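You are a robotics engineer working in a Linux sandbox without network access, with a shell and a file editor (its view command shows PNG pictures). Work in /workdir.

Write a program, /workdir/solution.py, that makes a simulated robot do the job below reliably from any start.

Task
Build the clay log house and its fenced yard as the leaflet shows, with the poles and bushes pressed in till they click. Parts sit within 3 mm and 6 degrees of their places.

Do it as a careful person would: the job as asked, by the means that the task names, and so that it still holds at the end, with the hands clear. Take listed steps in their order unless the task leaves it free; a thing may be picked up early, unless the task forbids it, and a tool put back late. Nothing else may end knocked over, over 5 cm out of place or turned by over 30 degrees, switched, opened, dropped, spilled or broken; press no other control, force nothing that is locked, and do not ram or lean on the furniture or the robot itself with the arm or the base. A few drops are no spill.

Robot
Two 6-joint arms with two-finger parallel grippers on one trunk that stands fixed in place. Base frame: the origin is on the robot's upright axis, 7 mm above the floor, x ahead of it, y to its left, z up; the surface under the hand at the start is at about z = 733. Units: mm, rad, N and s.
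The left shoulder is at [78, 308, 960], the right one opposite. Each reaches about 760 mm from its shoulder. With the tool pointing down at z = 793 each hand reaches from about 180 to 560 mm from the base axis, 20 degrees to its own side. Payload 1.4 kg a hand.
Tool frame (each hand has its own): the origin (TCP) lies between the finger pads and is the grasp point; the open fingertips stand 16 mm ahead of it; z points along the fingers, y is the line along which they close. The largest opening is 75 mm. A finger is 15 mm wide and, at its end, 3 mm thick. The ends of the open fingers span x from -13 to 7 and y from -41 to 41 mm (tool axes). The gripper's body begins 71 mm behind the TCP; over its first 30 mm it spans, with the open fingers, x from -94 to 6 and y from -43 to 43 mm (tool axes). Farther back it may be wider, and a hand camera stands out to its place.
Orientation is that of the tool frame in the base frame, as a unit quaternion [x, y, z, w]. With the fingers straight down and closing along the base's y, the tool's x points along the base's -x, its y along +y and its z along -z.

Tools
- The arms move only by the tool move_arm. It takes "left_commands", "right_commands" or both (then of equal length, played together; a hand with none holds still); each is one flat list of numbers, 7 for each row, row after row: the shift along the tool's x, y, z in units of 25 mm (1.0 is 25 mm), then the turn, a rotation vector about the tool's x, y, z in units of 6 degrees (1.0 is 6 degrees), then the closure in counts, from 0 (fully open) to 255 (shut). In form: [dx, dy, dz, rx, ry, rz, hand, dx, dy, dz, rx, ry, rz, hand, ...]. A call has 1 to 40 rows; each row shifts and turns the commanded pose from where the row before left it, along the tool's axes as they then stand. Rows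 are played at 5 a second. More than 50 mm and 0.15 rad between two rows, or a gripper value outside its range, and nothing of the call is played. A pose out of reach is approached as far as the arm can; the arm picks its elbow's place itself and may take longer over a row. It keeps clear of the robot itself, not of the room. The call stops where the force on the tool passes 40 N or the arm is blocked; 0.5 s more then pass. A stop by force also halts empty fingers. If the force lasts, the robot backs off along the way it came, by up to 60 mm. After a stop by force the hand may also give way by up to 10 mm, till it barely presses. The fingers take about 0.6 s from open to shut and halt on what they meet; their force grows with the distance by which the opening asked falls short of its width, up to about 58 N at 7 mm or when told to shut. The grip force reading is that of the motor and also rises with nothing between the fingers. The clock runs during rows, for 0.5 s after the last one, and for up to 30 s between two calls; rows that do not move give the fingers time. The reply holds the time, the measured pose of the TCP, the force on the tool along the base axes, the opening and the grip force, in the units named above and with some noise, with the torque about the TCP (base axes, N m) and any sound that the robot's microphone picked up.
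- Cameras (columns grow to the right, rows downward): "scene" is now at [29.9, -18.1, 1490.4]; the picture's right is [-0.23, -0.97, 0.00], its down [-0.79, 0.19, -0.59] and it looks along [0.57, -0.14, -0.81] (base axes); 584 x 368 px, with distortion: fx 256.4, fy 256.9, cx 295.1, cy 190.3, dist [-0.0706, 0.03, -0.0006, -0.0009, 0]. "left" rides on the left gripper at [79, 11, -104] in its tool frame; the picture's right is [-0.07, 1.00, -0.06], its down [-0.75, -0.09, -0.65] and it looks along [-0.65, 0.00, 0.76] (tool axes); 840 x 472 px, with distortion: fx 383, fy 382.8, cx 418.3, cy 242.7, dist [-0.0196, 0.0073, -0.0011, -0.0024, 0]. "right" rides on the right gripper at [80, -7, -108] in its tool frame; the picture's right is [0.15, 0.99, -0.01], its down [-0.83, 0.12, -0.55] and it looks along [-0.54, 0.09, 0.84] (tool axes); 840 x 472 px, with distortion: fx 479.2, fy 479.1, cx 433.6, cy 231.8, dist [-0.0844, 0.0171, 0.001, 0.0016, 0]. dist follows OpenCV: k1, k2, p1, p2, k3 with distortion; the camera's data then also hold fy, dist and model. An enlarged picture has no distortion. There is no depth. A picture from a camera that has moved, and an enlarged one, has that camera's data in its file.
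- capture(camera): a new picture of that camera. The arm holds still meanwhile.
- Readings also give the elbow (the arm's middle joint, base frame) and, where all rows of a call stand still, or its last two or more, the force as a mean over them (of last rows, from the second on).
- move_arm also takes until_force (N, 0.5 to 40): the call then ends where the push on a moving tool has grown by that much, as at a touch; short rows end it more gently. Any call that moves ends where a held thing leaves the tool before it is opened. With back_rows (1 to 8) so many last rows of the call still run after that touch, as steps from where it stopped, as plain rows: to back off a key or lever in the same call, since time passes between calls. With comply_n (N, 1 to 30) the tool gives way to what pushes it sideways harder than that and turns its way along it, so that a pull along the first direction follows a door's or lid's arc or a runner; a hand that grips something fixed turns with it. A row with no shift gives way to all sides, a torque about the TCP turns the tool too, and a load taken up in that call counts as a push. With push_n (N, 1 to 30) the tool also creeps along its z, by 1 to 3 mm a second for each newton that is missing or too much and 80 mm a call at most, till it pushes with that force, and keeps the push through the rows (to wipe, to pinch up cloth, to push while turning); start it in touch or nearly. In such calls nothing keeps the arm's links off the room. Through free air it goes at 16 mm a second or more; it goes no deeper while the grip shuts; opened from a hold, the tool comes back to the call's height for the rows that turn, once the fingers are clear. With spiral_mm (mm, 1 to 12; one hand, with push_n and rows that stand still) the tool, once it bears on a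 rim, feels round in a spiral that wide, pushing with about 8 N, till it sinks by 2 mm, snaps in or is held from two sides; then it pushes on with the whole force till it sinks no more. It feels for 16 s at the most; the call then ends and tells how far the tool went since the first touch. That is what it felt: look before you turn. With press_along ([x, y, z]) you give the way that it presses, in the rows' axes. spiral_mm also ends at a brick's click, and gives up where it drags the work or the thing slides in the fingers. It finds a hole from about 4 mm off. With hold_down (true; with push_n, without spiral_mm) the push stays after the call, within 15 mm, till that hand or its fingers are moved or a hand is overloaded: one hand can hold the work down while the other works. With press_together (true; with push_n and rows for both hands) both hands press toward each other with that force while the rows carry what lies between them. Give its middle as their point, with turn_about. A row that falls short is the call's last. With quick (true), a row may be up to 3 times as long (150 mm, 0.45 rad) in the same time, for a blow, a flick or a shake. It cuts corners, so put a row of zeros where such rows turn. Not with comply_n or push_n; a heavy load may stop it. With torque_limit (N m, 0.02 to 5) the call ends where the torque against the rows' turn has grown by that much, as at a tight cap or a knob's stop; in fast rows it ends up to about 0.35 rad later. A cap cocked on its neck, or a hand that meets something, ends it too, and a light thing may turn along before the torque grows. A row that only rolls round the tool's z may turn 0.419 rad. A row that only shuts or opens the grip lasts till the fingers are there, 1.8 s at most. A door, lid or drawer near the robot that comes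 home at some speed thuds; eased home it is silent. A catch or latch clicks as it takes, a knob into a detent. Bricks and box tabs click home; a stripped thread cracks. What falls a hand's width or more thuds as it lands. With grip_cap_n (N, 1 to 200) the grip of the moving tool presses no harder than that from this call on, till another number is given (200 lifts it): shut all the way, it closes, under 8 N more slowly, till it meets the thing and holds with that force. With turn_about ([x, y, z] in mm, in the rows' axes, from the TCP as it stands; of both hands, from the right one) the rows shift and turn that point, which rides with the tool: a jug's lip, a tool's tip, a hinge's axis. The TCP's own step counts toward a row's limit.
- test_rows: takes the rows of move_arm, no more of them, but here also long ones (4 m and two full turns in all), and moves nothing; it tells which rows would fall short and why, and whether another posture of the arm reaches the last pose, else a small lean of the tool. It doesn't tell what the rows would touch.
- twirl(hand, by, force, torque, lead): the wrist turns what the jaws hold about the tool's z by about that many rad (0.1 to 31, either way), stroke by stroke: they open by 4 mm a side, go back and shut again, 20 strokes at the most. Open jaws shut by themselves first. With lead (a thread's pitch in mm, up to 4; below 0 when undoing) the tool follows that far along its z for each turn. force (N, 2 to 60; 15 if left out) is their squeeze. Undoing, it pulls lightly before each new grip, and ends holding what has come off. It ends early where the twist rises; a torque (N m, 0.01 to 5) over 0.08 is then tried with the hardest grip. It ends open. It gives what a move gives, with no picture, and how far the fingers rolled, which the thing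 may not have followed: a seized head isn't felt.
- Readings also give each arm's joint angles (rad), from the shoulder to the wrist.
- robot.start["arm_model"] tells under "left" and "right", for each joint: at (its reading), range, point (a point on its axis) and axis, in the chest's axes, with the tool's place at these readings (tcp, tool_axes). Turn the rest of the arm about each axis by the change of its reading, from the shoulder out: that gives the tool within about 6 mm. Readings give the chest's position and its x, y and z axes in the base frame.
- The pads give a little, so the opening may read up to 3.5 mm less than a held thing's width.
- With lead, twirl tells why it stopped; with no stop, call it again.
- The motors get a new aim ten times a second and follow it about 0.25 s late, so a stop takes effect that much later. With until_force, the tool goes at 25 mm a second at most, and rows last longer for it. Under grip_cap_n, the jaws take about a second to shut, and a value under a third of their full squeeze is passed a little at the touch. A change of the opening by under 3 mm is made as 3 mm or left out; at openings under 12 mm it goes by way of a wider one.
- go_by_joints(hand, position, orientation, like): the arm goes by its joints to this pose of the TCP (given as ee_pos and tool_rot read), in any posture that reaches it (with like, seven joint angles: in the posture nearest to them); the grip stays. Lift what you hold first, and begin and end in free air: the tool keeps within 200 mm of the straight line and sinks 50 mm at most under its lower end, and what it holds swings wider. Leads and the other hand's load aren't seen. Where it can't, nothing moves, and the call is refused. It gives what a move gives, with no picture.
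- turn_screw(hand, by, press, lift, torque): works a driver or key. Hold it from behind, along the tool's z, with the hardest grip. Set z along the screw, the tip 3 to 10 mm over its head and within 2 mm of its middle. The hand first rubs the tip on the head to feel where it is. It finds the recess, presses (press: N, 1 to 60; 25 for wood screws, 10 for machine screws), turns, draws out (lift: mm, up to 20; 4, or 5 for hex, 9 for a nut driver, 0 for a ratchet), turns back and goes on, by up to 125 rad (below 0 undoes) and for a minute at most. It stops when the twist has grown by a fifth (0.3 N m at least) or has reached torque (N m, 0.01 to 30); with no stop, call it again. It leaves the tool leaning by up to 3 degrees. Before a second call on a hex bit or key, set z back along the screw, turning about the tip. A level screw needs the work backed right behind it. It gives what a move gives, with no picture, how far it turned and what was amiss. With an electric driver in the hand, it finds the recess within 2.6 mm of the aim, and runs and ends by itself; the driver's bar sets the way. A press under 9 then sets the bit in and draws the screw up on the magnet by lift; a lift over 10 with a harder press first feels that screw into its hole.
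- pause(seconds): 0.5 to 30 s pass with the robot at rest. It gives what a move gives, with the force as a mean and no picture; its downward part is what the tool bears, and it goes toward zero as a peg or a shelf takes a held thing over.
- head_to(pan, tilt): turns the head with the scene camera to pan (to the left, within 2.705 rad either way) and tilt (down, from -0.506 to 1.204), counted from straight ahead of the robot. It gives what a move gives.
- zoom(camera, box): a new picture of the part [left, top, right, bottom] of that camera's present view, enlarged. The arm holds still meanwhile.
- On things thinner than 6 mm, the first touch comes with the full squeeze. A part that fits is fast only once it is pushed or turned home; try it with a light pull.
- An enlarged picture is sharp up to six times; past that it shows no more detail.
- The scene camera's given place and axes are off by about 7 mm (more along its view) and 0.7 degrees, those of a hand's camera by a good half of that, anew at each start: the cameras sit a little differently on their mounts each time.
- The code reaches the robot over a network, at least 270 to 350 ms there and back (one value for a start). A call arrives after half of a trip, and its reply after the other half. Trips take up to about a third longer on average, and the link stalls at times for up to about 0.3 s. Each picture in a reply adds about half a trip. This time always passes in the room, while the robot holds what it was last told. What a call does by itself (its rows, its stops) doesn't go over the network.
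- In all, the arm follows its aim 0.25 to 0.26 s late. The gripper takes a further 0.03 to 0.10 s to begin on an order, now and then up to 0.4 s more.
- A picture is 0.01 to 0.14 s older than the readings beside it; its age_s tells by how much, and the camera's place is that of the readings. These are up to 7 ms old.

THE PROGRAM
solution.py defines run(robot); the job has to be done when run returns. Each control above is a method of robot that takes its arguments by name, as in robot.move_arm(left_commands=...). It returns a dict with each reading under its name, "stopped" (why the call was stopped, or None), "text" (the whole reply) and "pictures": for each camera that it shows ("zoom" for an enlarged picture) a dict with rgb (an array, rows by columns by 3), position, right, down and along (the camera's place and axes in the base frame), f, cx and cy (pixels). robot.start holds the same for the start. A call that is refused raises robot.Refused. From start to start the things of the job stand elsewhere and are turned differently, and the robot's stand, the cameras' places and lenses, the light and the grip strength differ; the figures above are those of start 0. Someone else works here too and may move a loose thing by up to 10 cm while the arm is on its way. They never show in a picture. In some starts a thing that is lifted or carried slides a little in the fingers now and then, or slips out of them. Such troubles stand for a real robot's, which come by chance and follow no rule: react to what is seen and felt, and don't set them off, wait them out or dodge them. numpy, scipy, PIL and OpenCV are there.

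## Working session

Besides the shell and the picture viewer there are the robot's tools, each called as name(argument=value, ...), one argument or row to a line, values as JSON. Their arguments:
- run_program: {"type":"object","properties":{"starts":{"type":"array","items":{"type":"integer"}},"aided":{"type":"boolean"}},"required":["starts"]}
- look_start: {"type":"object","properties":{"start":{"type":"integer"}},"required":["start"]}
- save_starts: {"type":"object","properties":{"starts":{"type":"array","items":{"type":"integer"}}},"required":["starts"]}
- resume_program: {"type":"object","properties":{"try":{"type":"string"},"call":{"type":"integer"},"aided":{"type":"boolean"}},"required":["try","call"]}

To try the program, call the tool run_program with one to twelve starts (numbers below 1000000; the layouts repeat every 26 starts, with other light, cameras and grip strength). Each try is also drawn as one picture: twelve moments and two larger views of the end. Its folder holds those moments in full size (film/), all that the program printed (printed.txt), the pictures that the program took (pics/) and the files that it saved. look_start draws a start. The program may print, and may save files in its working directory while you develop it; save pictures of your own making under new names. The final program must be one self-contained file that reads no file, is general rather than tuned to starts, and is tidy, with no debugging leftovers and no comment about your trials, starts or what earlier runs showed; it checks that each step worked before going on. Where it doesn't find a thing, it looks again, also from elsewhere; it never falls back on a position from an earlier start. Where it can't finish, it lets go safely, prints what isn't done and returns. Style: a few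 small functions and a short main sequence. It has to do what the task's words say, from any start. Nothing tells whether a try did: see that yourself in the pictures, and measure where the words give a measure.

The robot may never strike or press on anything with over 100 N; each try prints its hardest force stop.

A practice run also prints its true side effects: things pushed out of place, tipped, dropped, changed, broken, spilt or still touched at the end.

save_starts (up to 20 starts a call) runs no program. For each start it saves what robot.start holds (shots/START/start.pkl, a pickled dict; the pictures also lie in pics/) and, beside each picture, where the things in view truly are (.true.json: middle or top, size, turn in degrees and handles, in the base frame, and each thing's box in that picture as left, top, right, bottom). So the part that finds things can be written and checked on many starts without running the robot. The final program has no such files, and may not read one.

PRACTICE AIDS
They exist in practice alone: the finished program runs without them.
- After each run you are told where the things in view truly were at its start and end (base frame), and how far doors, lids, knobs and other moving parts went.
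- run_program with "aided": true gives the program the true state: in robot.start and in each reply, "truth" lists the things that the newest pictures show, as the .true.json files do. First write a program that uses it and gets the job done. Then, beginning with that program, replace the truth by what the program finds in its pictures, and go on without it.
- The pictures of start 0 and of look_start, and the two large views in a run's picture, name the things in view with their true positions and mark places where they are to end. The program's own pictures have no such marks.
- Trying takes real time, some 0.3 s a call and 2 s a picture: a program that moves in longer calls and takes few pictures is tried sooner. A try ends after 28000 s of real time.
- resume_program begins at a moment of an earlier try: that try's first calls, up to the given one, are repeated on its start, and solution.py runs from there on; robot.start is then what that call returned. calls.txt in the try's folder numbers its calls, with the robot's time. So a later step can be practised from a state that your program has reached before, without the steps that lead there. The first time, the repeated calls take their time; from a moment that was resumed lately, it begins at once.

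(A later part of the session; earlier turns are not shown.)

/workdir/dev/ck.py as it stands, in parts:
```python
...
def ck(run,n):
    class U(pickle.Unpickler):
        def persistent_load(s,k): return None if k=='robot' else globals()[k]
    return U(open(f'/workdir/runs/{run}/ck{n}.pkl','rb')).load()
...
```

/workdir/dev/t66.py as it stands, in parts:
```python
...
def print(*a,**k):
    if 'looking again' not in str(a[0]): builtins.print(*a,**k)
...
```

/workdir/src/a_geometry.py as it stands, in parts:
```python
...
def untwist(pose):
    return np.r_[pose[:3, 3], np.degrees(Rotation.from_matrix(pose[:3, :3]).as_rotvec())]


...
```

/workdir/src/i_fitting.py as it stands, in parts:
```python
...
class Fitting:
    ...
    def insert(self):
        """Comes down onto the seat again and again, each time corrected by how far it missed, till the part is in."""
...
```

```bash
cd /workdir && cat src/j_boards.py; cat tools/d.sh tools/tr.sh; bash tools/tr.sh 057_start47
```

```text
# ---------------------------------------------------------------- bringing things within reach

FIRM_HANDLES = {  # what a board may be dragged by, and by how many mm off its middle the grip keeps it from turning
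    'dowel': 12, 'pole': 12, **dict.fromkeys(WALLS, 70)}
RACK_HANDLES = {**FIRM_HANDLES, 'short fence': 25, 'long fence': 25, 'door': 70}


def fetch(choose):
    """Takes a part by the hold that is chosen, and chosen again after a close look at it."""
    examined = []
    while True:
        hold = choose()
        if (hold.arm, hold.part) in examined:
            hold.arm.take(hold.part, hold.grip)
            return hold
        hold.arm.examine(hold.part, hold.grip)
        hold.part.pose = levelled(hold.part)
        examined.append((hold.arm, hold.part))


def way_aside(scene, hands, part, lanes, ghosts=()):
    """The easiest way to lay a part down outside these lanes, and clear of things that are yet to come, or None."""
    holds = takings(hands, scene.things, part)
    return holds and way_to_rest(holds, resting_places(scene, part, lanes), Obstacles([*scene.things, *ghosts], part))


def clear_lanes(scene, hands, shifts):
    """Takes away what lies in the way of the boards, or only half on one."""
    def choose():
        hold = way_aside(scene, hands, part, lanes, ghosts)
        if not hold:
            raise Stuck(f'the {part.kind} cannot be laid aside')
        return hold

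    lanes = [footprint([board], [10 * unit(way), way], 25 if board is scene.lawn else 12) for board, way in shifts]
    ghosts = [Thing(thing.kind, shift(*way) @ thing.pose) for board, way in shifts for thing in scene.riders(board)]
    for part in list(scene.parts):
        if scene.on_table(part) and overlap(lanes[0], footprint([part])):
            DBG('===== aside', part.kind)
            try:
                hold = fetch(choose)
                hold.arm.lay_down(hold.pose)
            except Stuck as stuck:
                print(stuck)


def best_pull(scene, hands, board, way):
    """The hold by which a board is dragged farthest on its way without turning much, and that stretch of the way."""
    things, options, radius = scene.things, [], norm(HALVES[board.kind]) / 1.8
    askew, handles = scene.way_home(board)[1], FIRM_HANDLES if board is scene.lawn else RACK_HANDLES
    for handle in things:
        inside = (abs(apply(inv(board.pose), handle.pose[:3, 3])) < (*HALVES[board.kind], RACK_TOP + 3)).all()
        if inside and handle.kind in handles and handle.pose[2, 2] > 0.98:
            lever = np.cross(handle.pose[:3, 3] - board.pose[:3, 3], (*unit(way), 0))[2]
            rate = np.degrees(np.copysign(max(abs(lever) - handles[handle.kind], 1), lever) / (radius ** 2 + lever ** 2))
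            stretch = unit(way) * np.clip((askew + 13 * np.sign(rate)) / rate, 0, norm(way))
            holds = carried(all_holds(hands, handle), [handle.pose], Obstacles(things, handle))
            holds = carried(holds, [shift(*stretch) @ handle.pose], Obstacles(scene.fixtures)) * int(norm(stretch) > 12)
            options += [(norm(stretch) - 2 * hold.cost - abs(askew - rate * norm(stretch)), hold, stretch) for hold in holds]
    if not options:
        raise Stuck(f'the {board.kind} cannot be dragged')
    return best_first(options)[0][1:]


def shove(hand, board, way):
    """Moves a board with the fingers that are on it, then looks where it has got to."""
    start, heavy = hand.pose, overlap(footprint([board], [way]), footprint([hand.scene.lawn]))
    hand.haul(way, *(11, 22) if board.kind == 'lawn' else (4, min(9 + 3 * hand.scene.setbacks + 12 * heavy, 22)))
    DBG('hauled', way, difference(hand.pose, start), hand.reply[hand.name + '_wrist_force'])
    hand.scene.move(board, shift(*(hand.pose - start)[:2, 3]) @ board.pose)
    hand.let_go()
    hand.park()
    hand.scene.track(board)


def drag(scene, hands, board, way):
    (_, hand, grip, handle, _), stretch = best_pull(scene, hands, board, way)
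    DBG('===== drag', board.kind, way, hand.name, handle.kind, stretch)
    if board is scene.lawn:
        hand.other.give_way()
        hand.travel(backed(handle.pose @ grip.pose, 50))
        if not (hand.lawn_view(handle) or scene.setbacks or scene.built):
            raise Lost('the lawn is not where it was')
    else:
        hand.examine(handle, grip)
    hand.grasp(handle, grip)
    shove(hand, board, stretch)


def bring_near(scene, hands):
    """Drags the lawn and the racks till the arms reach all that they have to, and checks that by a look over the table."""
    for count in range(12):
        if count and not arrangement(scene, hands):
            scene.survey()
        if not (shifts := arrangement(scene, hands)):
            return
        DBG('arrangement', [(board.kind, way.round()) for board, way in shifts])
        free = [hand for hand in hands if not hand.load]
        clear_lanes(scene, free, shifts)
        drag(scene, free, *shifts[0])
    scene.survey()


def pushings(scene, hands, thing, edge, way, beyond):
    """The holds in which shut fingers come down behind a point of a thing's edge and push it this way, among other things."""
    holds = [Hold(lean / 4, hand, Grip(fingers_at(edge @ shift(-16 - lean / 5) @ turn('y', lean), yaw, pitch), 0, 0, 0), thing, None)
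             for hand, lean, yaw, pitch in product(hands, (0, 20, 35), (-135, -90, 90, 135, 180), PITCHES)]
    for gone, obstacles in ((0 * way, Obstacles(scene.things)), (14 * unit(way), Obstacles(scene.things, thing)),
                            (way, Obstacles(beyond, thing))):
        holds = carried(holds, [shift(*gone) @ thing.pose], obstacles, 50)
    return holds


def nudges(scene, hands, part):
    """Ways in which shut fingers may push a part to where it can be taken, or else nearer: cost, hold, way."""
    others, level = [thing for thing in scene.things if thing is not part], scene.support(part.middle)
    for bearing, length in product(range(0, 360, 20), (25, 50)):
        course = shift(*part.middle[:2], level + 4) @ turn('z', bearing)
        way, points = length * course[:2, 0], apply(inv(course), part.points)
        moved = Thing(part.kind, shift(*way) @ part.pose)
        if scene.support(moved.middle) == level and Obstacles(others).gaps(moved.points + (0, 0, 8)).min() > 0:
            costs = [hold.cost for hold in takings(hands, others, moved, any_grips)]
            cost = min(costs + [norm(moved.middle - nearer(hands, part).shoulder)])
            edge = inv(part.pose) @ course @ shift(points[abs(points[:, 1]) < 10, 0].min())
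            for hold in pushings(scene, hands, part, edge, way + 14 * unit(way), others):
                yield cost + hold.cost, hold, way


def nudge(scene, hands):
    """Pushes the part last dealt with to where it can be taken, if it is hemmed in or too far off."""
    part = scene.latest
    if part in scene.parts and not any(hand.load for hand in hands) and not takings(hands, scene.things, part, any_grips):
        for _, (_, hand, grip, *_), way in cheapest_first(nudges(scene, hands, part))[:1]:
            DBG('===== nudge', part.kind, way)
            hand.lower(part.pose @ grip.pose, 0)
            hand.haul(way + 14 * unit(way), 1, 6)
            hand.let_go()
            part.pose = shift(*way) @ part.pose
            if not hand.seek(part):
                raise Lost(f'the {part.kind} is not where it was pushed')


def lane_is_free(scene, board, way):
    """Whether a board can go this way without meeting another, paper or cloth; each setback makes it less choosy.

    A rack may push the lawn along for a short way, if that lies squarely ahead.
    """
    margin = 10 * (board is not scene.lawn and not scene.setbacks)
    ground, lane = (footprint([board], [(0, 0), end], margin) for end in ((0, 0), way + 12 * unit(way)))
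    ahead = unit(way) @ unit((scene.lawn.pose - board.pose)[:2, 3]) > max(0.95 - 0.15 * scene.setbacks, 0.1)
    others = {*scene.racks, board if ahead and norm(way) < 70 and lane_is_free(scene, scene.lawn, way) else scene.lawn} - {board}
    paper = sum(scene.paper_in(footprint([Thing(board.kind, pose)])) for pose in (board.pose, scene.homes[board.kind]))
    return (scene.paper_in(footprint([board], [(0, 0), way])) < paper + 300 + 500 * scene.setbacks
            and not any(overlap(lane, footprint([other]), ground) for other in others))


def pushes_home(scene, hands, board):
    """Ways in which shut fingers may push a board by an edge toward where it lay: cost, hold, way."""
    miss, askew = scene.way_home(board)
    beyond = scene.fixtures + scene.racks if board is scene.lawn else scene.things
    for quarter, share in product(range(4), (1, 0.7, 0.4)):
        inward, half = turn('z', 90 * quarter), HALVES[board.kind][quarter % 2]
        course = (board.pose @ inward)[:2, 0]
        way = share * np.clip(miss @ course, 0, 150) * course
        if norm(way) > 14 and lane_is_free(scene, board, way):
            aside = np.clip(askew * 100 / (norm(way) + 30), -half / 3, half / 3)
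            edge = inward @ shift(-half, -aside, scene.height + 4 - board.pose[2, 3])
            for hold in pushings(scene, hands, board, edge, way, beyond):
                yield hold.cost - norm(way), hold, way + 8 * course


def put_racks_back(scene, hands):
    """Pushes the racks to where they lay; the lawn is pushed back first while it is in their way."""
    for _ in range(20):
        ways = {rack: scene.way_home(rack)[0] for rack in scene.racks}
        astray = [rack for rack in scene.racks if norm(ways[rack]) > min(32 + 3 * scene.setbacks, 44)]
        DBG('===== back', [(rack.kind, scene.way_home(rack)) for rack in astray])
        if not astray:
            return
        barred, near = (any(overlap(footprint([rack], [(0, 0), ways[rack]], margin), footprint([scene.lawn])) for rack in astray)
                        for margin in (0, 70))
        choices = (cheapest_first(chain(*(pushes_home(scene, hands, board) for board in boards)))
                   for boards in ([scene.lawn] * barred, astray, [scene.lawn] * near))
        if not (pushes := next(filter(None, choices), None)):
            break
        _, (_, hand, grip, board, _), way = pushes[0]
        DBG('===== push', board.kind, way)
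        hand.lower(board.pose @ grip.pose, 0)
        shove(hand, board, way)
        scene.track(scene.lawn)
    raise Stuck('the racks are not back in their places')
# d.sh RUN [fromcall] [tocall]
grep -vE "\]  (lawn|trim|rack|seated) |arrangement \[\]|^cal|^ -?[0-9]" /workdir/runs/$1/dbg.txt | awk -v a=${2:-0} -v b=${3:-99999} '/^\[/{n=substr($1,2)+0} n>=a&&n<=b' | grep -vE "loose .* False 0\.[3-9]" | sed -E 's/ +/ /g; s/\[ /[/g; s/ [0-9]+s\]/]/; s/\. / /g' | cut -c1-${W:-190}
# tr.sh RUN [before] [after]: the log round each trouble
W=${W:-200} bash /workdir/tools/d.sh $1 | grep -v "^ckpt" | grep -B${2:-8} -A${3:-1} TROUBLE
[64] ===== aside beam
[70] located #1 beam 0.57 [1.4 1.8 1 0.3 7 -2.3] 0.60 0.60 0.60 0.60 
[74] gripped [-0.3 0.5 1.7 -0.2 0.1 0.1] 8.5
[84] ===== drag lawn [-198.7 -91.1] left dowel [-87.1 -39.9]
[92] gripped [0.4 -0.7 0.2 0 0 0 ] 3.6
[97] hauled [-87.1 -39.9] [-87.8 -39.4 -2.2 -0.5 0.7 0 ] [9.3, 5.4, 2.0]
[103] arrangement [('lawn', array([-117., -57.])), ('wall rack', array([-20, -10]))]
[103] ===== drag lawn [-116.9 -57.2] left dowel [-88.3 -43.2]
[105] TROUBLE Lost('the lawn has moved') lawn_view < drag < bring_near | 
[110] sought #2 beam 0.59 [329.1 -316.6 728.2 -1.1 8.4 -179.4] 
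--
[874] landed [0.4 -0 -7.1 -0 0.1 0.1] [1.8, 2.5, 0.4]
[875] pushed 5 [1.2 0.1 -2.4 0.1 -0.1 0.1] [-2.4, -2.3, 2.8] []
[881] located #70 roof half 0.48 [1.5 0.8 0 -0.4 -1.6 0.4] 0.48 0.48 0.49 0.49 
[881] SEAT roof half 
[881] ===== roof half
[886] located #71 roof half 0.22 [9.3 -11.1 2.6 2.9 3.5 -1.1] 0.13 0.24 0.18 0.16 
[886] located #72 roof half 0.12 [-13 11.2 3.6 -2.2 1 2.1] 0.12 0.15 0.12 0.12 
[899] gripped [5.3 0.1 11.6 0.3 -2.3 0.1] 0.0
[899] TROUBLE Lost('the fingers miss the roof half') grasp < take < fetch < place_part | 
[909] sought #73 roof half 0.47 [730.9 -280.9 729.1 0.5 2.3 57.9] 
[924] surveyed; missing [] wall [628 3.7]
[924] TROUBLE Stuck('no roof half can be brought to its place') next_move < <lambda> < fetch < place_part | 
[928] sought #74 roof half 0.52 [734 -281.9 727.2 0.9 1.8 57.7] 
[943] surveyed; missing [] wall [628 3.7]
[943] TROUBLE Stuck('no roof half can be brought to its place') next_move < <lambda> < fetch < place_part | 
[947] sought #75 roof half 0.51 [735.2 -281.8 727.6 0.8 1.6 57.7] 
[962] surveyed; missing [] wall [628 3.7]
[962] TROUBLE Stuck('no roof half can be brought to its place') next_move < <lambda> < fetch < place_part | 
[966] sought #76 roof half 0.54 [736.4 -281.5 725.6 0.7 0.9 58.1] 
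[981] surveyed; missing [] wall [628 3.7]
[981] TROUBLE Stuck('no roof half can be brought to its place') next_move < <lambda> < fetch < place_part | 
[985] sought #77 roof half 0.53 [736.7 -281.7 725.7 1 0.9 58.2] 
[1000] surveyed; missing [] wall [628 3.7]
[1000] TROUBLE Stuck('no roof half can be brought to its place') next_move < <lambda> < fetch < place_part | 
[1004] sought #78 roof half 0.51 [738.9 -281 725.3 1.1 0.5 58.8] 
[1019] surveyed; missing [] wall [628 3.7]
[1019] TROUBLE Stuck('no roof half can be brought to its place') next_move < <lambda> < fetch < place_part | 
[1023] sought #79 roof half 0.53 [738 -281.4 725.5 0.9 0.5 58.3] 
[1038] surveyed; missing [] wall [628 3.7]
[1038] TROUBLE Stuck('no roof half can be brought to its place') next_move < <lambda> < fetch < place_part | 
```

```bash
cd /workdir && W=170 bash tools/d.sh 057_start47 0 200 | head -90; ls runs/057_start47 | grep -v "^o\|^ck" | head -70
```

```text
[64] surveyed; missing [] wall [628 3.7]
ckpt 64
[64] arrangement [('lawn', array([-199., -91.])), ('wall rack', array([-20, -10]))]
[64] ===== aside beam
[70] located #1 beam 0.57 [1.4 1.8 1 0.3 7 -2.3] 0.60 0.60 0.60 0.60 
[74] gripped [-0.3 0.5 1.7 -0.2 0.1 0.1] 8.5
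[84] ===== drag lawn [-198.7 -91.1] left dowel [-87.1 -39.9]
[92] gripped [0.4 -0.7 0.2 0 0 0 ] 3.6
[97] hauled [-87.1 -39.9] [-87.8 -39.4 -2.2 -0.5 0.7 0 ] [9.3, 5.4, 2.0]
[103] arrangement [('lawn', array([-117., -57.])), ('wall rack', array([-20, -10]))]
[103] ===== drag lawn [-116.9 -57.2] left dowel [-88.3 -43.2]
[105] TROUBLE Lost('the lawn has moved') lawn_view < drag < bring_near | 
ckpt 105
[110] sought #2 beam 0.59 [329.1 -316.6 728.2 -1.1 8.4 -179.4] 
[125] surveyed; missing [] wall [628 3.7]
[125] arrangement [('lawn', array([-161., -126.])), ('wall rack', array([-20, -10]))]
[125] ===== drag lawn [-160.7 -126.5] left dowel [-81.6 -64.2]
[131] gripped [0.5 0.9 -0.4 -0 -0.2 0.3] 3.6
[137] hauled [-81.6 -64.2] [-84.5 -67.5 -0.3 -0.8 0.8 -0.4] [8.3, 3.7, 1.4]
[143] arrangement [('lawn', array([-101., -59.])), ('wall rack', array([-20, -10]))]
[143] ===== drag lawn [-100.5 -59.1] left dowel [-100.5 -59.1]
[148] gripped [-0.6 0.4 -0.2 0.2 0.1 0.5] 3.6
[154] hauled [-100.5 -59.1] [-106.1 -61.3 -0.4 0.4 1 -0.2] [10.1, 0.9, 1.7]
[160] arrangement [('wall rack', array([-20, -10]))]
[160] ===== drag wall rack [-20 -10] left plain end wall [-20 -10.]
[164] located #3 plain end wall 0.74 [5.3 2.5 1.4 -2 -1.1 -0 ] 0.64 0.76 0.61 0.76 
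[168] gripped [-1.1 -0.1 -2.1 -0.3 0.3 0.1] 9.9
[170] hauled [-20 -10.] [-25 -12.9 -0.3 -0.6 1.2 0.2] [2.5, 0.4, 3.1]
[190] surveyed; missing [] wall [628 3.7]
ckpt 190
[190] ===== lower side wall
[194] located #4 lower side wall 0.76 [2.3 3 0.9 -1.7 -0 -0.4] 0.77 0.77 0.77 0.77 
[198] gripped [-0.7 -0.5 -0.9 -0.2 0.1 0 ] 9.8
[199] fetched lower side wall left 0.59
calls.txt
dbg.txt
film
film.png
g001.pkl
g003.pkl
g004.pkl
g005.pkl
g006.pkl
g007.pkl
g008.pkl
g009.pkl
g010.pkl
g011.pkl
g012.pkl
g013.pkl
g014.pkl
g015.pkl
g016.pkl
g017.pkl
g018.pkl
g019.pkl
g020.pkl
g021.pkl
g022.pkl
g023.pkl
g024.pkl
g025.pkl
g026.pkl
g027.pkl
g028.pkl
g029.pkl
g030.pkl
g031.pkl
g032.pkl
g033.pkl
g034.pkl
g035.pkl
g036.pkl
g037.pkl
g038.pkl
g039.pkl
g040.pkl
g041.pkl
g042.pkl
g043.pkl
g044.pkl
g045.pkl
g046.pkl
g047.pkl
g048.pkl
g049.pkl
g050.pkl
g051.pkl
g052.pkl
g053.pkl
g054.pkl
g055.pkl
g056.pkl
g057.pkl
g058.pkl
g059.pkl
g060.pkl
g061.pkl
g062.pkl
g063.pkl
g064.pkl
g065.pkl
g066.pkl
g067.pkl
```

```bash
cd /workdir && W=170 bash tools/d.sh 057_start47 820 925; cat tools/o.py; python3 tools/o.py 057_start47 0.8 71 72
```

```text
[821] landed [-1.8 -1.6 -6.3 0.1 0.2 0.2] [-0.8, 0.8, 1.5]
[824] landed [1 0.1 -6.1 0.1 -0.3 0.1] [3.7, 3.0, 6.5]
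[828] located #63 beam 0.7 [-0.1 -0 0 0 0 0.1] 0.70 0.24 0.70 0.23 
[830] landed [-0.2 1.1 -7.1 0.1 -0.1 -0 ] [-0.6, 0.5, 2.2]
[831] pushed 5 [0.8 -0.6 -1.4 0.3 -0 0.2] [-0.1, -1.3, 1.4] []
[837] located #64 beam 0.67 [0.2 0.2 0.3 -0.1 -0 0.1] 0.67 0.67 0.67 0.67 
[837] SEAT beam 
ckpt 837
[837] ===== roof half
[843] located #65 roof half 0.39 [1.1 -3.1 -3.9 0.7 -1 -1 ] 0.40 0.35 0.40 0.41 
[843] located #66 roof half 0.25 [8.4 2.1 -5.9 0.9 -1.6 -3.7] 0.13 0.12 0.28 0.08 
[846] gripped [1.6 1.4 1.1 -0.1 -0.1 0.1] 11.3
[847] fetched roof half right 2.29
[858] located #67 roof half 0.41 [-6.6 1.5 0.4 -0.7 -2.5 0.6] 0.24 0.35 0.42 0.40 
[858] located #68 roof half 0.18 [6.9 -1.8 6.1 1.3 1.3 0.9] 0.07 0.11 0.18 0.20 
[863] gripped [0.1 0.9 0.1 -0 -0.1 0.1] 11.1
[864] fetched roof half right 0.08
[870] located #69 roof half 0.51 [-1.8 0.4 -1.7 -0 0.6 -0.2] 0.51 0.51 0.51 0.51 
[874] landed [0.4 -0 -7.1 -0 0.1 0.1] [1.8, 2.5, 0.4]
[875] pushed 5 [1.2 0.1 -2.4 0.1 -0.1 0.1] [-2.4, -2.3, 2.8] []
[881] located #70 roof half 0.48 [1.5 0.8 0 -0.4 -1.6 0.4] 0.48 0.48 0.49 0.49 
[881] SEAT roof half 
ckpt 881
[881] ===== roof half
[886] located #71 roof half 0.22 [9.3 -11.1 2.6 2.9 3.5 -1.1] 0.13 0.24 0.18 0.16 
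[886] located #72 roof half 0.12 [-13 11.2 3.6 -2.2 1 2.1] 0.12 0.15 0.12 0.12 
[899] gripped [5.3 0.1 11.6 0.3 -2.3 0.1] 0.0
[899] TROUBLE Lost('the fingers miss the roof half') grasp < take < fetch < place_part | 
ckpt 899
[909] sought #73 roof half 0.47 [730.9 -280.9 729.1 0.5 2.3 57.9] 
[924] surveyed; missing [] wall [628 3.7]
[924] TROUBLE Stuck('no roof half can be brought to its place') next_move < <lambda> < fetch < place_part | 
ckpt 924
import sys,cv2,numpy as np
sys.path.insert(0,'/workdir/tools'); from mont import mont
d=sys.argv[1]; s=float(sys.argv[2]); ims=[cv2.imread(f'/workdir/runs/{d}/o{int(n):03d}.jpg') for n in sys.argv[3:]]
w=max(i.shape[1] for i in ims); ims=[np.pad(i,((0,0),(0,w-i.shape[1]),(0,0))) for i in ims]
cv2.imwrite('/workdir/v/a.png',mont(ims,1 if s>.6 else 2,s))
```

View /workdir/v/a.png

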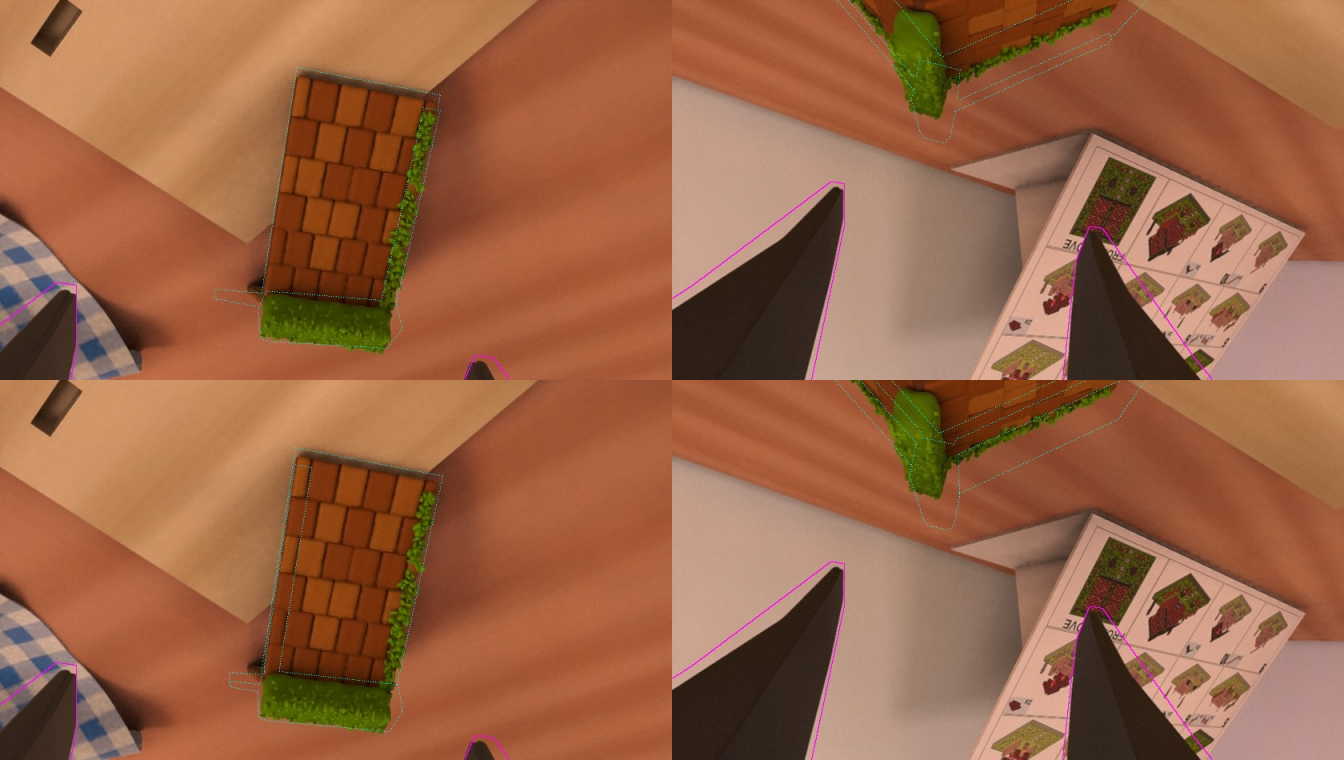

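```bash
cd /workdir && ls runs/057_start47 | grep "^s"; cat src/f_survey.py
```

```text
s1000.jpg
s1000.pkl
s1019.jpg
s1019.pkl
s1038.jpg
s1038.pkl
s125.jpg
s125.pkl
s190.jpg
s190.pkl
s64.jpg
s64.pkl
s924.jpg
s924.pkl
s943.jpg
s943.pkl
s962.jpg
s962.pkl
s981.jpg
s981.pkl
solution.py

# ---------------------------------------------------------------- what lies on the table

def colour_doubt(view, thing, foot):
    """How far the colours within a thing's outline are from what they should be."""
    def area(pieces):
        return view.mask([apply(thing.pose, np.maximum(piece, (-np.inf, -np.inf, foot))) for piece in pieces])

    covered, doubts = view.cover.copy(), []
    for stuff, pieces in reversed(SHAPES[thing.kind].items()):
        colours = view.colours[cv2.erode(area(pieces), np.ones((3, 3))) > covered]
        covered |= area(pieces)
        if len(colours) < 60 * view.scale(thing.pose[:3, 3]) ** 2:
            continue
        tone, (greenest, reddest) = np.median(colours, 0), np.percentile(colours[:, 0], (3, 97))
        beside = TONES[stuff][0] if view.grass is None else (tone - view.grass)[::2]
        doubts.append(norm(beside - np.clip(beside, *TONES[stuff])))
        if stuff == 'roses' or thing.kind == 'window wall':
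            motley = 0.6 if stuff == 'roses' else np.clip(4 * facing(view, thing.pose), 0.2, 0.6)
            doubts.append(max(0, motley - (reddest - greenest)))
        elif stuff == 'clay':
            doubts.append(max(0, (norm(colours - tone, axis=1) > 0.25).mean() - 0.08, tone[0] - greenest - 0.45))
        if thing.kind == 'doorway wall':
            gap = view.colours[area(logs(-11, 11, 0, 1, 2)) > cv2.dilate(covered, np.ones((3, 3)))]
            doubts.append(0.5 * max(0, (norm(gap - tone, axis=1) < 0.2).sum() / (len(gap) + 10) - 0.4))
    return sum(doubts or [0.3])


def verge_doubt(views, pose):
    """How far a roof half lacks the moss on its ridge and on the verge at its x, where that should show best."""
    def redness(view, pieces):
        values = view.colours[view.mask([apply(pose, piece) for piece in pieces]) > view.cover][:, 0]
        return values.mean() if len(values) else np.nan

    (ridge, *verges), contrasts = roof_moss(), [-1]
    for view in views:
        eye = unit(apply(inv(pose), view.pose[:3, 3]))
        shown = [verge for verge in verges if eye @ (0, 0.6 * np.sign(verge[0, 1]), 0.8) > 0.25]
        bare, mossy = ([verge * (-1, 1, 1) for verge in shown], shown) if shown else (roof_slopes(), [ridge])
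        contrasts.append(redness(view, bare) - redness(view, mossy))
    return max(0, 0.1 - np.nanmax(contrasts))


def facing(view, pose):
    """How squarely a camera looks at a part's face."""
    return abs(unit(apply(inv(pose), view.pose[:3, 3]))[1])


def face_on(views, pose):
    return max(views, key=lambda view: facing(view, pose))


def knob_up(view, pose):
    """A door's pose, turned end for end if its yellow knob shows below its middle."""
    def shine(pose):
        face = 3 * np.sign(apply(inv(pose), view.pose[:3, 3])[1])
        _, green, blue = view.rgb[view.mask([apply(pose, block((-4, 4), [face], (11, 17)))]) > view.cover].T + 10.0
        return np.percentile(green - blue, 97) / np.median(green) if len(green) > 20 else 0

    turned = pose @ shift(z=18) @ turn('y', 180)
    return turned if facing(view, pose) > 0.4 and shine(turned) > max(shine(pose) + 0.3, 0.9) else pose


def rated(views, kind, guess, spread, foot=WHOLE, trust=0):
    """How well a part suits the pictures near a guess, and the part as fitted; in wrong colours it keeps the share trust."""
    score, pose = fit(views, kind, guess, spread, foot)
    thing = Thing(kind, pose)
    doubt = colour_doubt(face_on(views, pose), thing, foot) + (verge_doubt(views, pose) if kind == 'roof half' else 0)
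    return score * (trust + (1 - trust) / (1 + (doubt / 0.15) ** 2)), thing


def table_colour(plan):
    """The colour round the boards, and how far each pixel is from them."""
    away = cv2.distanceTransform(1 - plan.cover, cv2.DIST_L2, 3)
    return np.median(plan.colours[abs(away - 40) < 30], 0), away


def paper_and_cloth(plan):
    """Marks what is as white as the leaflet, or blue, with the print between."""
    far, hues = plan.rgb[:230, 400:1200, 2], plan.colours[..., :2]
    white = np.median(hues[:230, 400:1200][far >= np.percentile(far, 85)], 0)
    tints, wood = hues - white, table_colour(plan)[0][:2] - white
    pale = (tints[..., 0] < 0.06) & (tints[..., 1] > -0.1) & (tints @ wood < 0.4 * wood @ wood) & (plan.cover == 0)
    pale = cv2.morphologyEx(pale.astype(np.uint8), cv2.MORPH_OPEN, np.ones((7, 7)))
    return cv2.dilate(cv2.morphologyEx(pale, cv2.MORPH_CLOSE, np.ones((81, 81))), np.ones((9, 9)))


def table_top(plan):
    """Marks the table, as far as it has the colour that it has round the boards."""
    wood, away = table_colour(plan)
    alike = (norm(blur(plan.colours, 3) - wood, axis=2) < 0.09) & (away < 280)
    alike = cv2.morphologyEx(alike.astype(np.uint8), cv2.MORPH_OPEN, np.ones((15, 15))) | (away < 30)
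    labels = cv2.connectedComponents(alike)[1]
    corners = cv2.convexHull(np.argwhere(labels == np.median(labels[away == 0]))[:, ::-1].astype(np.int32))
    return cv2.fillConvexPoly(np.zeros_like(plan.cover), corners, 1)


def find_room_wall(plan, height):
    """The wall that rises at the table's left edge."""
    ahead, across = np.mgrid[-200:200:8, 370:800:2]
    best = (0.04, 800, 0)
    for slope in np.arange(-0.4, 0.4, 0.008):
        points = np.dstack([500 + ahead, np.minimum(across + slope * ahead, 795), np.full(ahead.shape, height)])
        strips = sample(plan.colours, plan.project(points))
        steps = np.percentile(norm(strips[:, 3:] - strips[:, :-3], axis=2), 20, axis=0)
        best = max(best, (steps.max(), across[0, steps.argmax() + 1], slope))
    return Thing('room wall', shift(500, best[1], height) @ turn('z', heading((1, best[2]))))


def find_rack(plan, kind, height):
    turns = range(0, 180 if kind == 'wall rack' else 360, 2)
    rough = search(plan, kind, [shift(480, 0, height) @ turn('z', yaw) for yaw in turns], 700, 3)[0][1]
    poses = [rough @ turn('z', flip + yaw / 2) for flip in (0, 180) for yaw in range(-4, 5)]
    return Thing(kind, search(plan, kind, poses, 8)[0][1])


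def rims(plan, racks):
    """Marks the edges of the racks and of the slots, which look like those of a part."""
    areas = [plan.mask([piece]) for piece in racks[0].pieces + racks[1].pieces[:1]]
    return np.max([cv2.morphologyEx(area, cv2.MORPH_GRADIENT, np.ones((6, 6))) for area in areas], 0)


def rack_near(view, rack):
    """A rack's pose, not far from where it is thought to be, or None."""
    score, pose = search(view, rack.kind, [rack.pose @ turn('z', yaw / 2) for yaw in range(-50, 51)], 50)[0]
    DBG(' rack', score, difference(pose, rack.pose))
    return pose if score > 0.3 else None


def seated(plan, kind, seat, foot):
    """How well a part of this kind fills a seat in a rack, and that part. A wall may slide along its slot and lean."""
    def astray(pose):
        return abs((inv(seat) @ pose)[1, 3]) / 50

    play, spread = (16, (4, 1, 0.5, 4, 0.5, 1)) if kind in WALLS else (2, (1, 1, 0.5, 1, 1, 1))
    sights = sweep(plan, kind, [seat @ turn('x', spread[3] * lean) for lean in range(-4, 5)], play, 1.5, foot)
    score, part = rated([plan], kind, max(sights, key=lambda sight: sight[0] - astray(sight[1]))[1], spread, foot)
    return score * (1 - astray(part.pose) - abs(part.pose[2, 1]) / 2), part


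def distinct(options, count):
    """The poses of the best few options that are unlike one another."""
    kept = []
    for _, pose in best_first(options):
        if len(kept) < count and all(norm(difference(pose, other)) > 22 for other in kept):
            kept.append(pose)
    return kept


def either_way(kind, poses):
    """The poses, and those with nearly the same outline: a roof half turned round, a lying fence or pole end for end."""
    if kind == 'roof half':
        return poses + [pose @ turn('z', 180) for pose in poses]
    reversal = shift(z=marks(kind)[:, 2].max()) @ DOWN
    return poses + [pose @ reversal for pose in poses if kind in ('short fence', 'long fence', 'pole') and pose[2, 2] < 0.7]


def find_loose(plan, kind, rests, height):
    """The likeliest place where a part of this kind lies about in one of these poses, with its score."""
    found = []
    for spot in product(range(90, 740, 160), range(-560, 700, 160), [height + 6]):
        if plan.project(spot)[1] < len(plan.rgb):
            found += search(plan, kind, [shift(*spot) @ rest for rest in rests], 85, 2)[:2]
    return best_first(rated([plan], kind, pose, (5, 5, 6, 4, 4, 5)) for pose in either_way(kind, distinct(found, 10)))[0]


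def doubles(part, things):
    """Whether a find is but one of these things, found once more."""
    return any(thing.kind == part.kind and norm(thing.middle - part.middle) < 17 for thing in things)


class Scene:
    """What is known of the table: the lawn with what is built on it, the racks and the parts that still wait."""

    def __init__(self, head, hands, lawn):
        self.head, self.hands, self.lawn = head, hands, lawn
        self.height = lawn.pose[2, 3] - LAWN_THICKNESS
        self.built, self.racks, self.parts, self.homes = [], [], [], {}
        self.plan, self.paper, self.table = None, None, 0  # the picture from above, and what it shows of each
        self.latest, self.phantoms = None, []  # the part last dealt with; finds that a closer look has disproved
        self.setbacks, self.margin = 0, 15  # in the present step; by how many mm things should lie within reach
        self.fixtures = [Thing('table', shift(z=self.height)), Thing('trunk', np.eye(4)), Thing('neck', np.eye(4))]

    @property
    def house(self):
        dowels = [('dowel', shift(*foot)) for foot in DOWELS]
        return [self.lawn] + [Thing(kind, self.lawn.pose @ place) for kind, place in dowels + self.built]

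    @property
    def things(self):
        return self.fixtures + self.house + self.racks + self.parts

    @property
    def missing(self):
        known = [kind for kind, _ in self.built] + [part.kind for part in self.parts]
        known += [hand.load.kind for hand in self.hands if hand.load]
        return list((Counter(KIT) - Counter(known)).elements())

    def support(self, points, inset=0):
        """The height of the table or the board under each point; a board counts from so many mm within its edge."""
        rises = [thickness * (abs(apply(inv(board.pose), points))[..., :2] + inset < HALVES[board.kind]).all(-1)
                 for board, thickness in zip([self.lawn, *self.racks], (LAWN_THICKNESS, RACK_TOP, RACK_TOP))]
        return self.height + np.max(rises, 0)

    def on_table(self, part):
        """Whether a part rests on the table, if only with one end."""
        feet = part.points[marks(part.kind)[:, 2] < 5]
        borne = feet[self.support(feet) > self.height, :2].astype(np.float32)
        if len(borne) in (0, len(feet)):
            return len(borne) == 0
        return cv2.pointPolygonTest(cv2.convexHull(borne), part.middle[:2], True) < -2 - 6 * (part.kind == 'bush')

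    def paper_in(self, ground):
        """How many square mm of paper or cloth lie on a piece of ground."""
        return cv2.countNonZero(self.plan.mask([np.insert(ground[:, 0], 2, self.height, 1)]) & self.paper)

    def riders(self, board):
        return [part for part in self.parts if (abs(apply(inv(board.pose), part.middle))[:2] < HALVES[board.kind]).all()]

    def way_home(self, board):
        """The shift and the turn that take a board back to where it lay at first."""
        change = difference(self.homes[board.kind], board.pose)
        return change[:2], (change[5] + 90) % 180 - 90

    def move(self, board, pose):
        """Notes that a board has gone to another place, with what is on it."""
        change = shift(z=(board.pose - pose)[2, 3]) @ upright(pose) @ inv(board.pose)
        for thing in [*self.riders(board), board]:
            thing.pose = change @ thing.pose

    def track(self, board):
        """Looks where a board is now."""
        for times in (4.5, 3):
            view = self.head.look(board.pose[:3, 3], times)
            view.hide(all_pieces(self.house + self.fixtures[1:2]))
            seen = board.seen_in(view) if board is self.lawn else rack_near(view, board)
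            if seen is not None:
                return self.move(board, seen)
        raise Lost(f'the {board.kind} is not in sight')

    def survey(self, kept=()):
        """Finds the boards anew, and the parts except these."""
        self.track(self.lawn)
        self.racks, self.parts = [], list(kept)
        self.read(self.head.plan(self.height))
        SURVEYED(self)

    def read(self, plan):
        self.fixtures[3:] = self.fixtures[3:] or [find_room_wall(plan, self.height)]
        for kind in SEATS:
            plan.hide(all_pieces(self.house + self.racks))
            self.racks.append(find_rack(plan, kind, self.height))
        plan.hide(all_pieces(self.house + self.racks))
        self.plan, self.paper = plan, paper_and_cloth(plan)
        self.table = self.table | table_top(plan)
        plan.grass = np.median(plan.colours[plan.mask(self.lawn.pieces) > plan.mask(all_pieces(self.house[1:]))], 0)
        self.gather(plan, ['roof half'], self.paper, False)
        self.gather_seated(plan, 0.25, self.phantoms)
        self.gather(plan, STANDING, self.paper, False)
        self.gather(plan, FALLEN, self.paper, True)
        self.gather_seated(plan, 0.08, [])

    def balanced(self, view):
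        """The picture with the lawn's colour, which is carried over from the plan by what both show."""
        points = np.array(list(product(range(200, 750, 6), range(-700, 700, 6), [self.height])))
        own, model = [sample(some.colours, some.project(points)) for some in (view, self.plan)]
        shown = sample(view.rgb, view.project(points)).any(1)
        view.grass = self.plan.grass + (np.median((own - model)[shown], 0) if shown.any() else 0)
        return view

    def gather_seated(self, plan, least, barred):
        """Looks for the missing parts in the racks' seats; a find needs this score and may not be a barred one."""
        plan.hide(all_pieces(self.house + self.parts + self.fixtures[1:2]))
        known, options = list(self.parts), [seated(plan, kind, rack.pose @ seat, RACK_TOP + 1 - seat[2, 3])
                                            for rack in self.racks for kinds, seat in SEATS[rack.kind]
                                            for kind in kinds if kind in self.missing]
        for score, part in best_first(options):
            free = all(norm((part.middle - other.middle)[:2]) > (17 if other in known else 35) for other in self.parts)
            if score > least and free and part.kind in self.missing and not doubles(part, barred):
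                self.parts.append(part)
                DBG(' seated', part.kind, score, np.degrees(np.arccos(min(1, part.pose[2, 2]))))

    def gather(self, plan, kinds, ignored, fallen):
        """Looks for the missing parts of these kinds anywhere in a plan, standing or fallen over."""
        for kind in kinds:
            rests = attitudes(kind, FALLEN[kind], 6) if fallen else [turn('z', yaw) for yaw in STANDING[kind]]
            while kind in self.missing:
                plan.hide(all_pieces(self.house[fallen:] + self.parts + self.phantoms + self.fixtures[1:2]))
                plan.cover |= ignored | rims(plan, self.racks)
                score, part = find_loose(plan, kind, rests, self.height)
                DBG(' loose', kind, fallen, score, part.middle)
                if score < (0.5 if kind in WALLS and not fallen else 0.17):
                    break
                if kind == 'bush':
                    part.pose = shift(*(part.pose @ BALL_MIDDLE)[:3, 3] - (0, 0, 12)) @ ball_lying()
                self.bed(plan, part)
                (self.phantoms if doubles(part, self.house + self.parts) else self.parts).append(part)

    def bed(self, plan, part):
        """Moves a part along the line of sight onto the table, and then onto any board that is in its way there."""
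        for inset in (np.inf, 4):
            points = np.vstack(part.pieces)
            rise = (self.support(points, inset) - points[:, 2]).max()
            part.pose[:3, 3] = plan.ground(part.pose[:3, 3], part.pose[2, 3] + rise)
```

```bash
cd /workdir && cat dev/ck.py dev/t59.py dev/t61.py; grep -n "roof" runs/057_start47/printed.txt | head; ls shots | tr '\n' ' '; python3 - <<'E'
import sys; sys.path.insert(0,'dev')
from ck import *
for n in (64,190,837,881,899,924):
    scene,hands=ck('057_start47',n)
    print(n,[(p.kind,np.round(untwist(p.pose),1)) for p in scene.parts if p.kind=='roof half'], scene.height)
    print('   ',[np.round(untwist(r.pose),1) for r in scene.racks])
E
```

```text
# load a checkpoint offline: sc,hands=ck('034_start0',724)
exec(open('/workdir/dev/env.py').read())
class Spy: pass
def DBG(*a): print(*a) if VERB else 0
VERB=0
def LOCATED(*a): pass
def SOUGHT(*a): pass
def ck(run,n):
    class U(pickle.Unpickler):
        def persistent_load(s,k): return None if k=='robot' else globals()[k]
    return U(open(f'/workdir/runs/{run}/ck{n}.pkl','rb')).load()
def log(run): return pickle.load(open(f'/workdir/runs/{run}/log.pkl','rb'))['replies']
exec(open('/workdir/dev/ck.py').read())
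ims=[]
for a in sys.argv[1:]:
    run,n=a.split(':'); sc,h=ck(run,int(n)); im=np.ascontiguousarray(bgr(sc.plan.rgb))
    if os.environ.get('NEW'): sc.plan.hide(all_pieces(sc.house+sc.racks)); sc.paper=paper_and_cloth(sc.plan)
    for m,c in ((sc.paper,(255,0,255)),(sc.table,(255,255,0))): im[cv2.morphologyEx(m,cv2.MORPH_GRADIENT,np.ones((3,3)))>0]=c
    ims.append(im)
cv2.imwrite('/workdir/v/a.png',mont(ims,int(os.environ.get('C',1)),float(os.environ.get('S',.8))))
exec(open('/workdir/dev/ck.py').read())
def nxt(sc):
    kind,place=list(chain(*STEPS))[len(sc.built)]; return kind,turns_of(kind,sc.lawn.pose@place)
for a in sys.argv[1:]:
    run,n=a.split(':'); sc,hands=ck(run,int(n)); kind,seats=nxt(sc); t0=time.time()
    try:
        h=next_move(sc,hands,kind,seats); print(a,kind,'->',h.part.kind,h.arm.name,round(h.cost,1),h.grip.width,None if h.pose is None else untwist(h.pose).round(),'tool z',(h.part.pose@h.grip.pose)[:3,2].round(2))
    except Trouble as t: print(a,t)
    print('  %.0fs'%(time.time()-t0)); t0=time.time()
    p=next(p for p in sc.parts if p.kind==kind); N=cheapest_first(nudges(sc,hands,p)); print('  nudges',len(N),[(round(c,1),w.round()) for c,h,w in N[:1]],'%.0fs'%(time.time()-t0))
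2:the fingers miss the roof half; looking again
3:no roof half can be brought to its place; looking again
4:no roof half can be brought to its place; looking again
5:no roof half can be brought to its place; looking again
6:no roof half can be brought to its place; looking again
7:no roof half can be brought to its place; looking again
8:no roof half can be brought to its place; looking again
9:no roof half can be brought to its place; looking again
10:Not built: roof half
0 1 10 11 12 13 14 15 16 17 18 19 2 20 21 22 23 24 25 26 27 28 29 3 30 31 32 33 34 35 36 37 4 5 52 53 6 60 62 7 78 79 8 86 88 9 64 [('roof half', array([ 579.3, -115.7,  747.2,    0.1,    1.8,   16.5])), ('roof half', array([ 657.9, -275.1,  747.6,   -1.3,    5.9,   43.1]))] 732.06152595097
    [array([466.1, 419.3, 732.1,   0. ,   0. , 104. ]), array([ 523.5, -207.2,  732.1,    0. ,    0. ,  -71.5])]
190 [('roof half', array([ 579.3, -115.7,  747.2,    0.1,    1.9,   16.4])), ('roof half', array([ 658. , -275. ,  747.6,   -1.3,    5.8,   43.2]))] 732.06152595097
    [array([443.9, 408.4, 732.1,   0. ,   0. , 104.5]), array([ 523.5, -207.2,  732.1,    0. ,    0. ,  -71.5])]
837 [('roof half', array([ 579.3, -115.7,  747.2,    0.1,    1.9,   16.4])), ('roof half', array([ 658. , -275. ,  747.6,   -1.3,    5.8,   43.2]))] 732.06152595097
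    [array([443.9, 408.4, 732.1,   0. ,   0. , 104.5]), array([ 523.5, -207.2,  732.1,    0. ,    0. ,  -71.5])]
881 [('roof half', array([ 658. , -275. ,  747.6,   -1.3,    5.8,   43.2]))] 732.06152595097
    [array([443.9, 408.4, 732.1,   0. ,   0. , 104.5]), array([ 523.5, -207.2,  732.1,    0. ,    0. ,  -71.5])]
899 [('roof half', array([ 672.6, -276.7,  749.1,    0.1,   10.2,   41.9]))] 732.06152595097
    [array([443.9, 408.4, 732.1,   0. ,   0. , 104.5]), array([ 523.5, -207.2,  732.1,    0. ,    0. ,  -71.5])]
924 [('roof half', array([ 730.9, -280.9,  729.1,    0.5,    2.3,   57.9]))] 732.06152595097
    [array([447.4, 409.4, 732.1,   0. ,   0. , 103.5]), array([ 514.8, -209.5,  732.1,    0. ,    0. ,  -73.5])]
```

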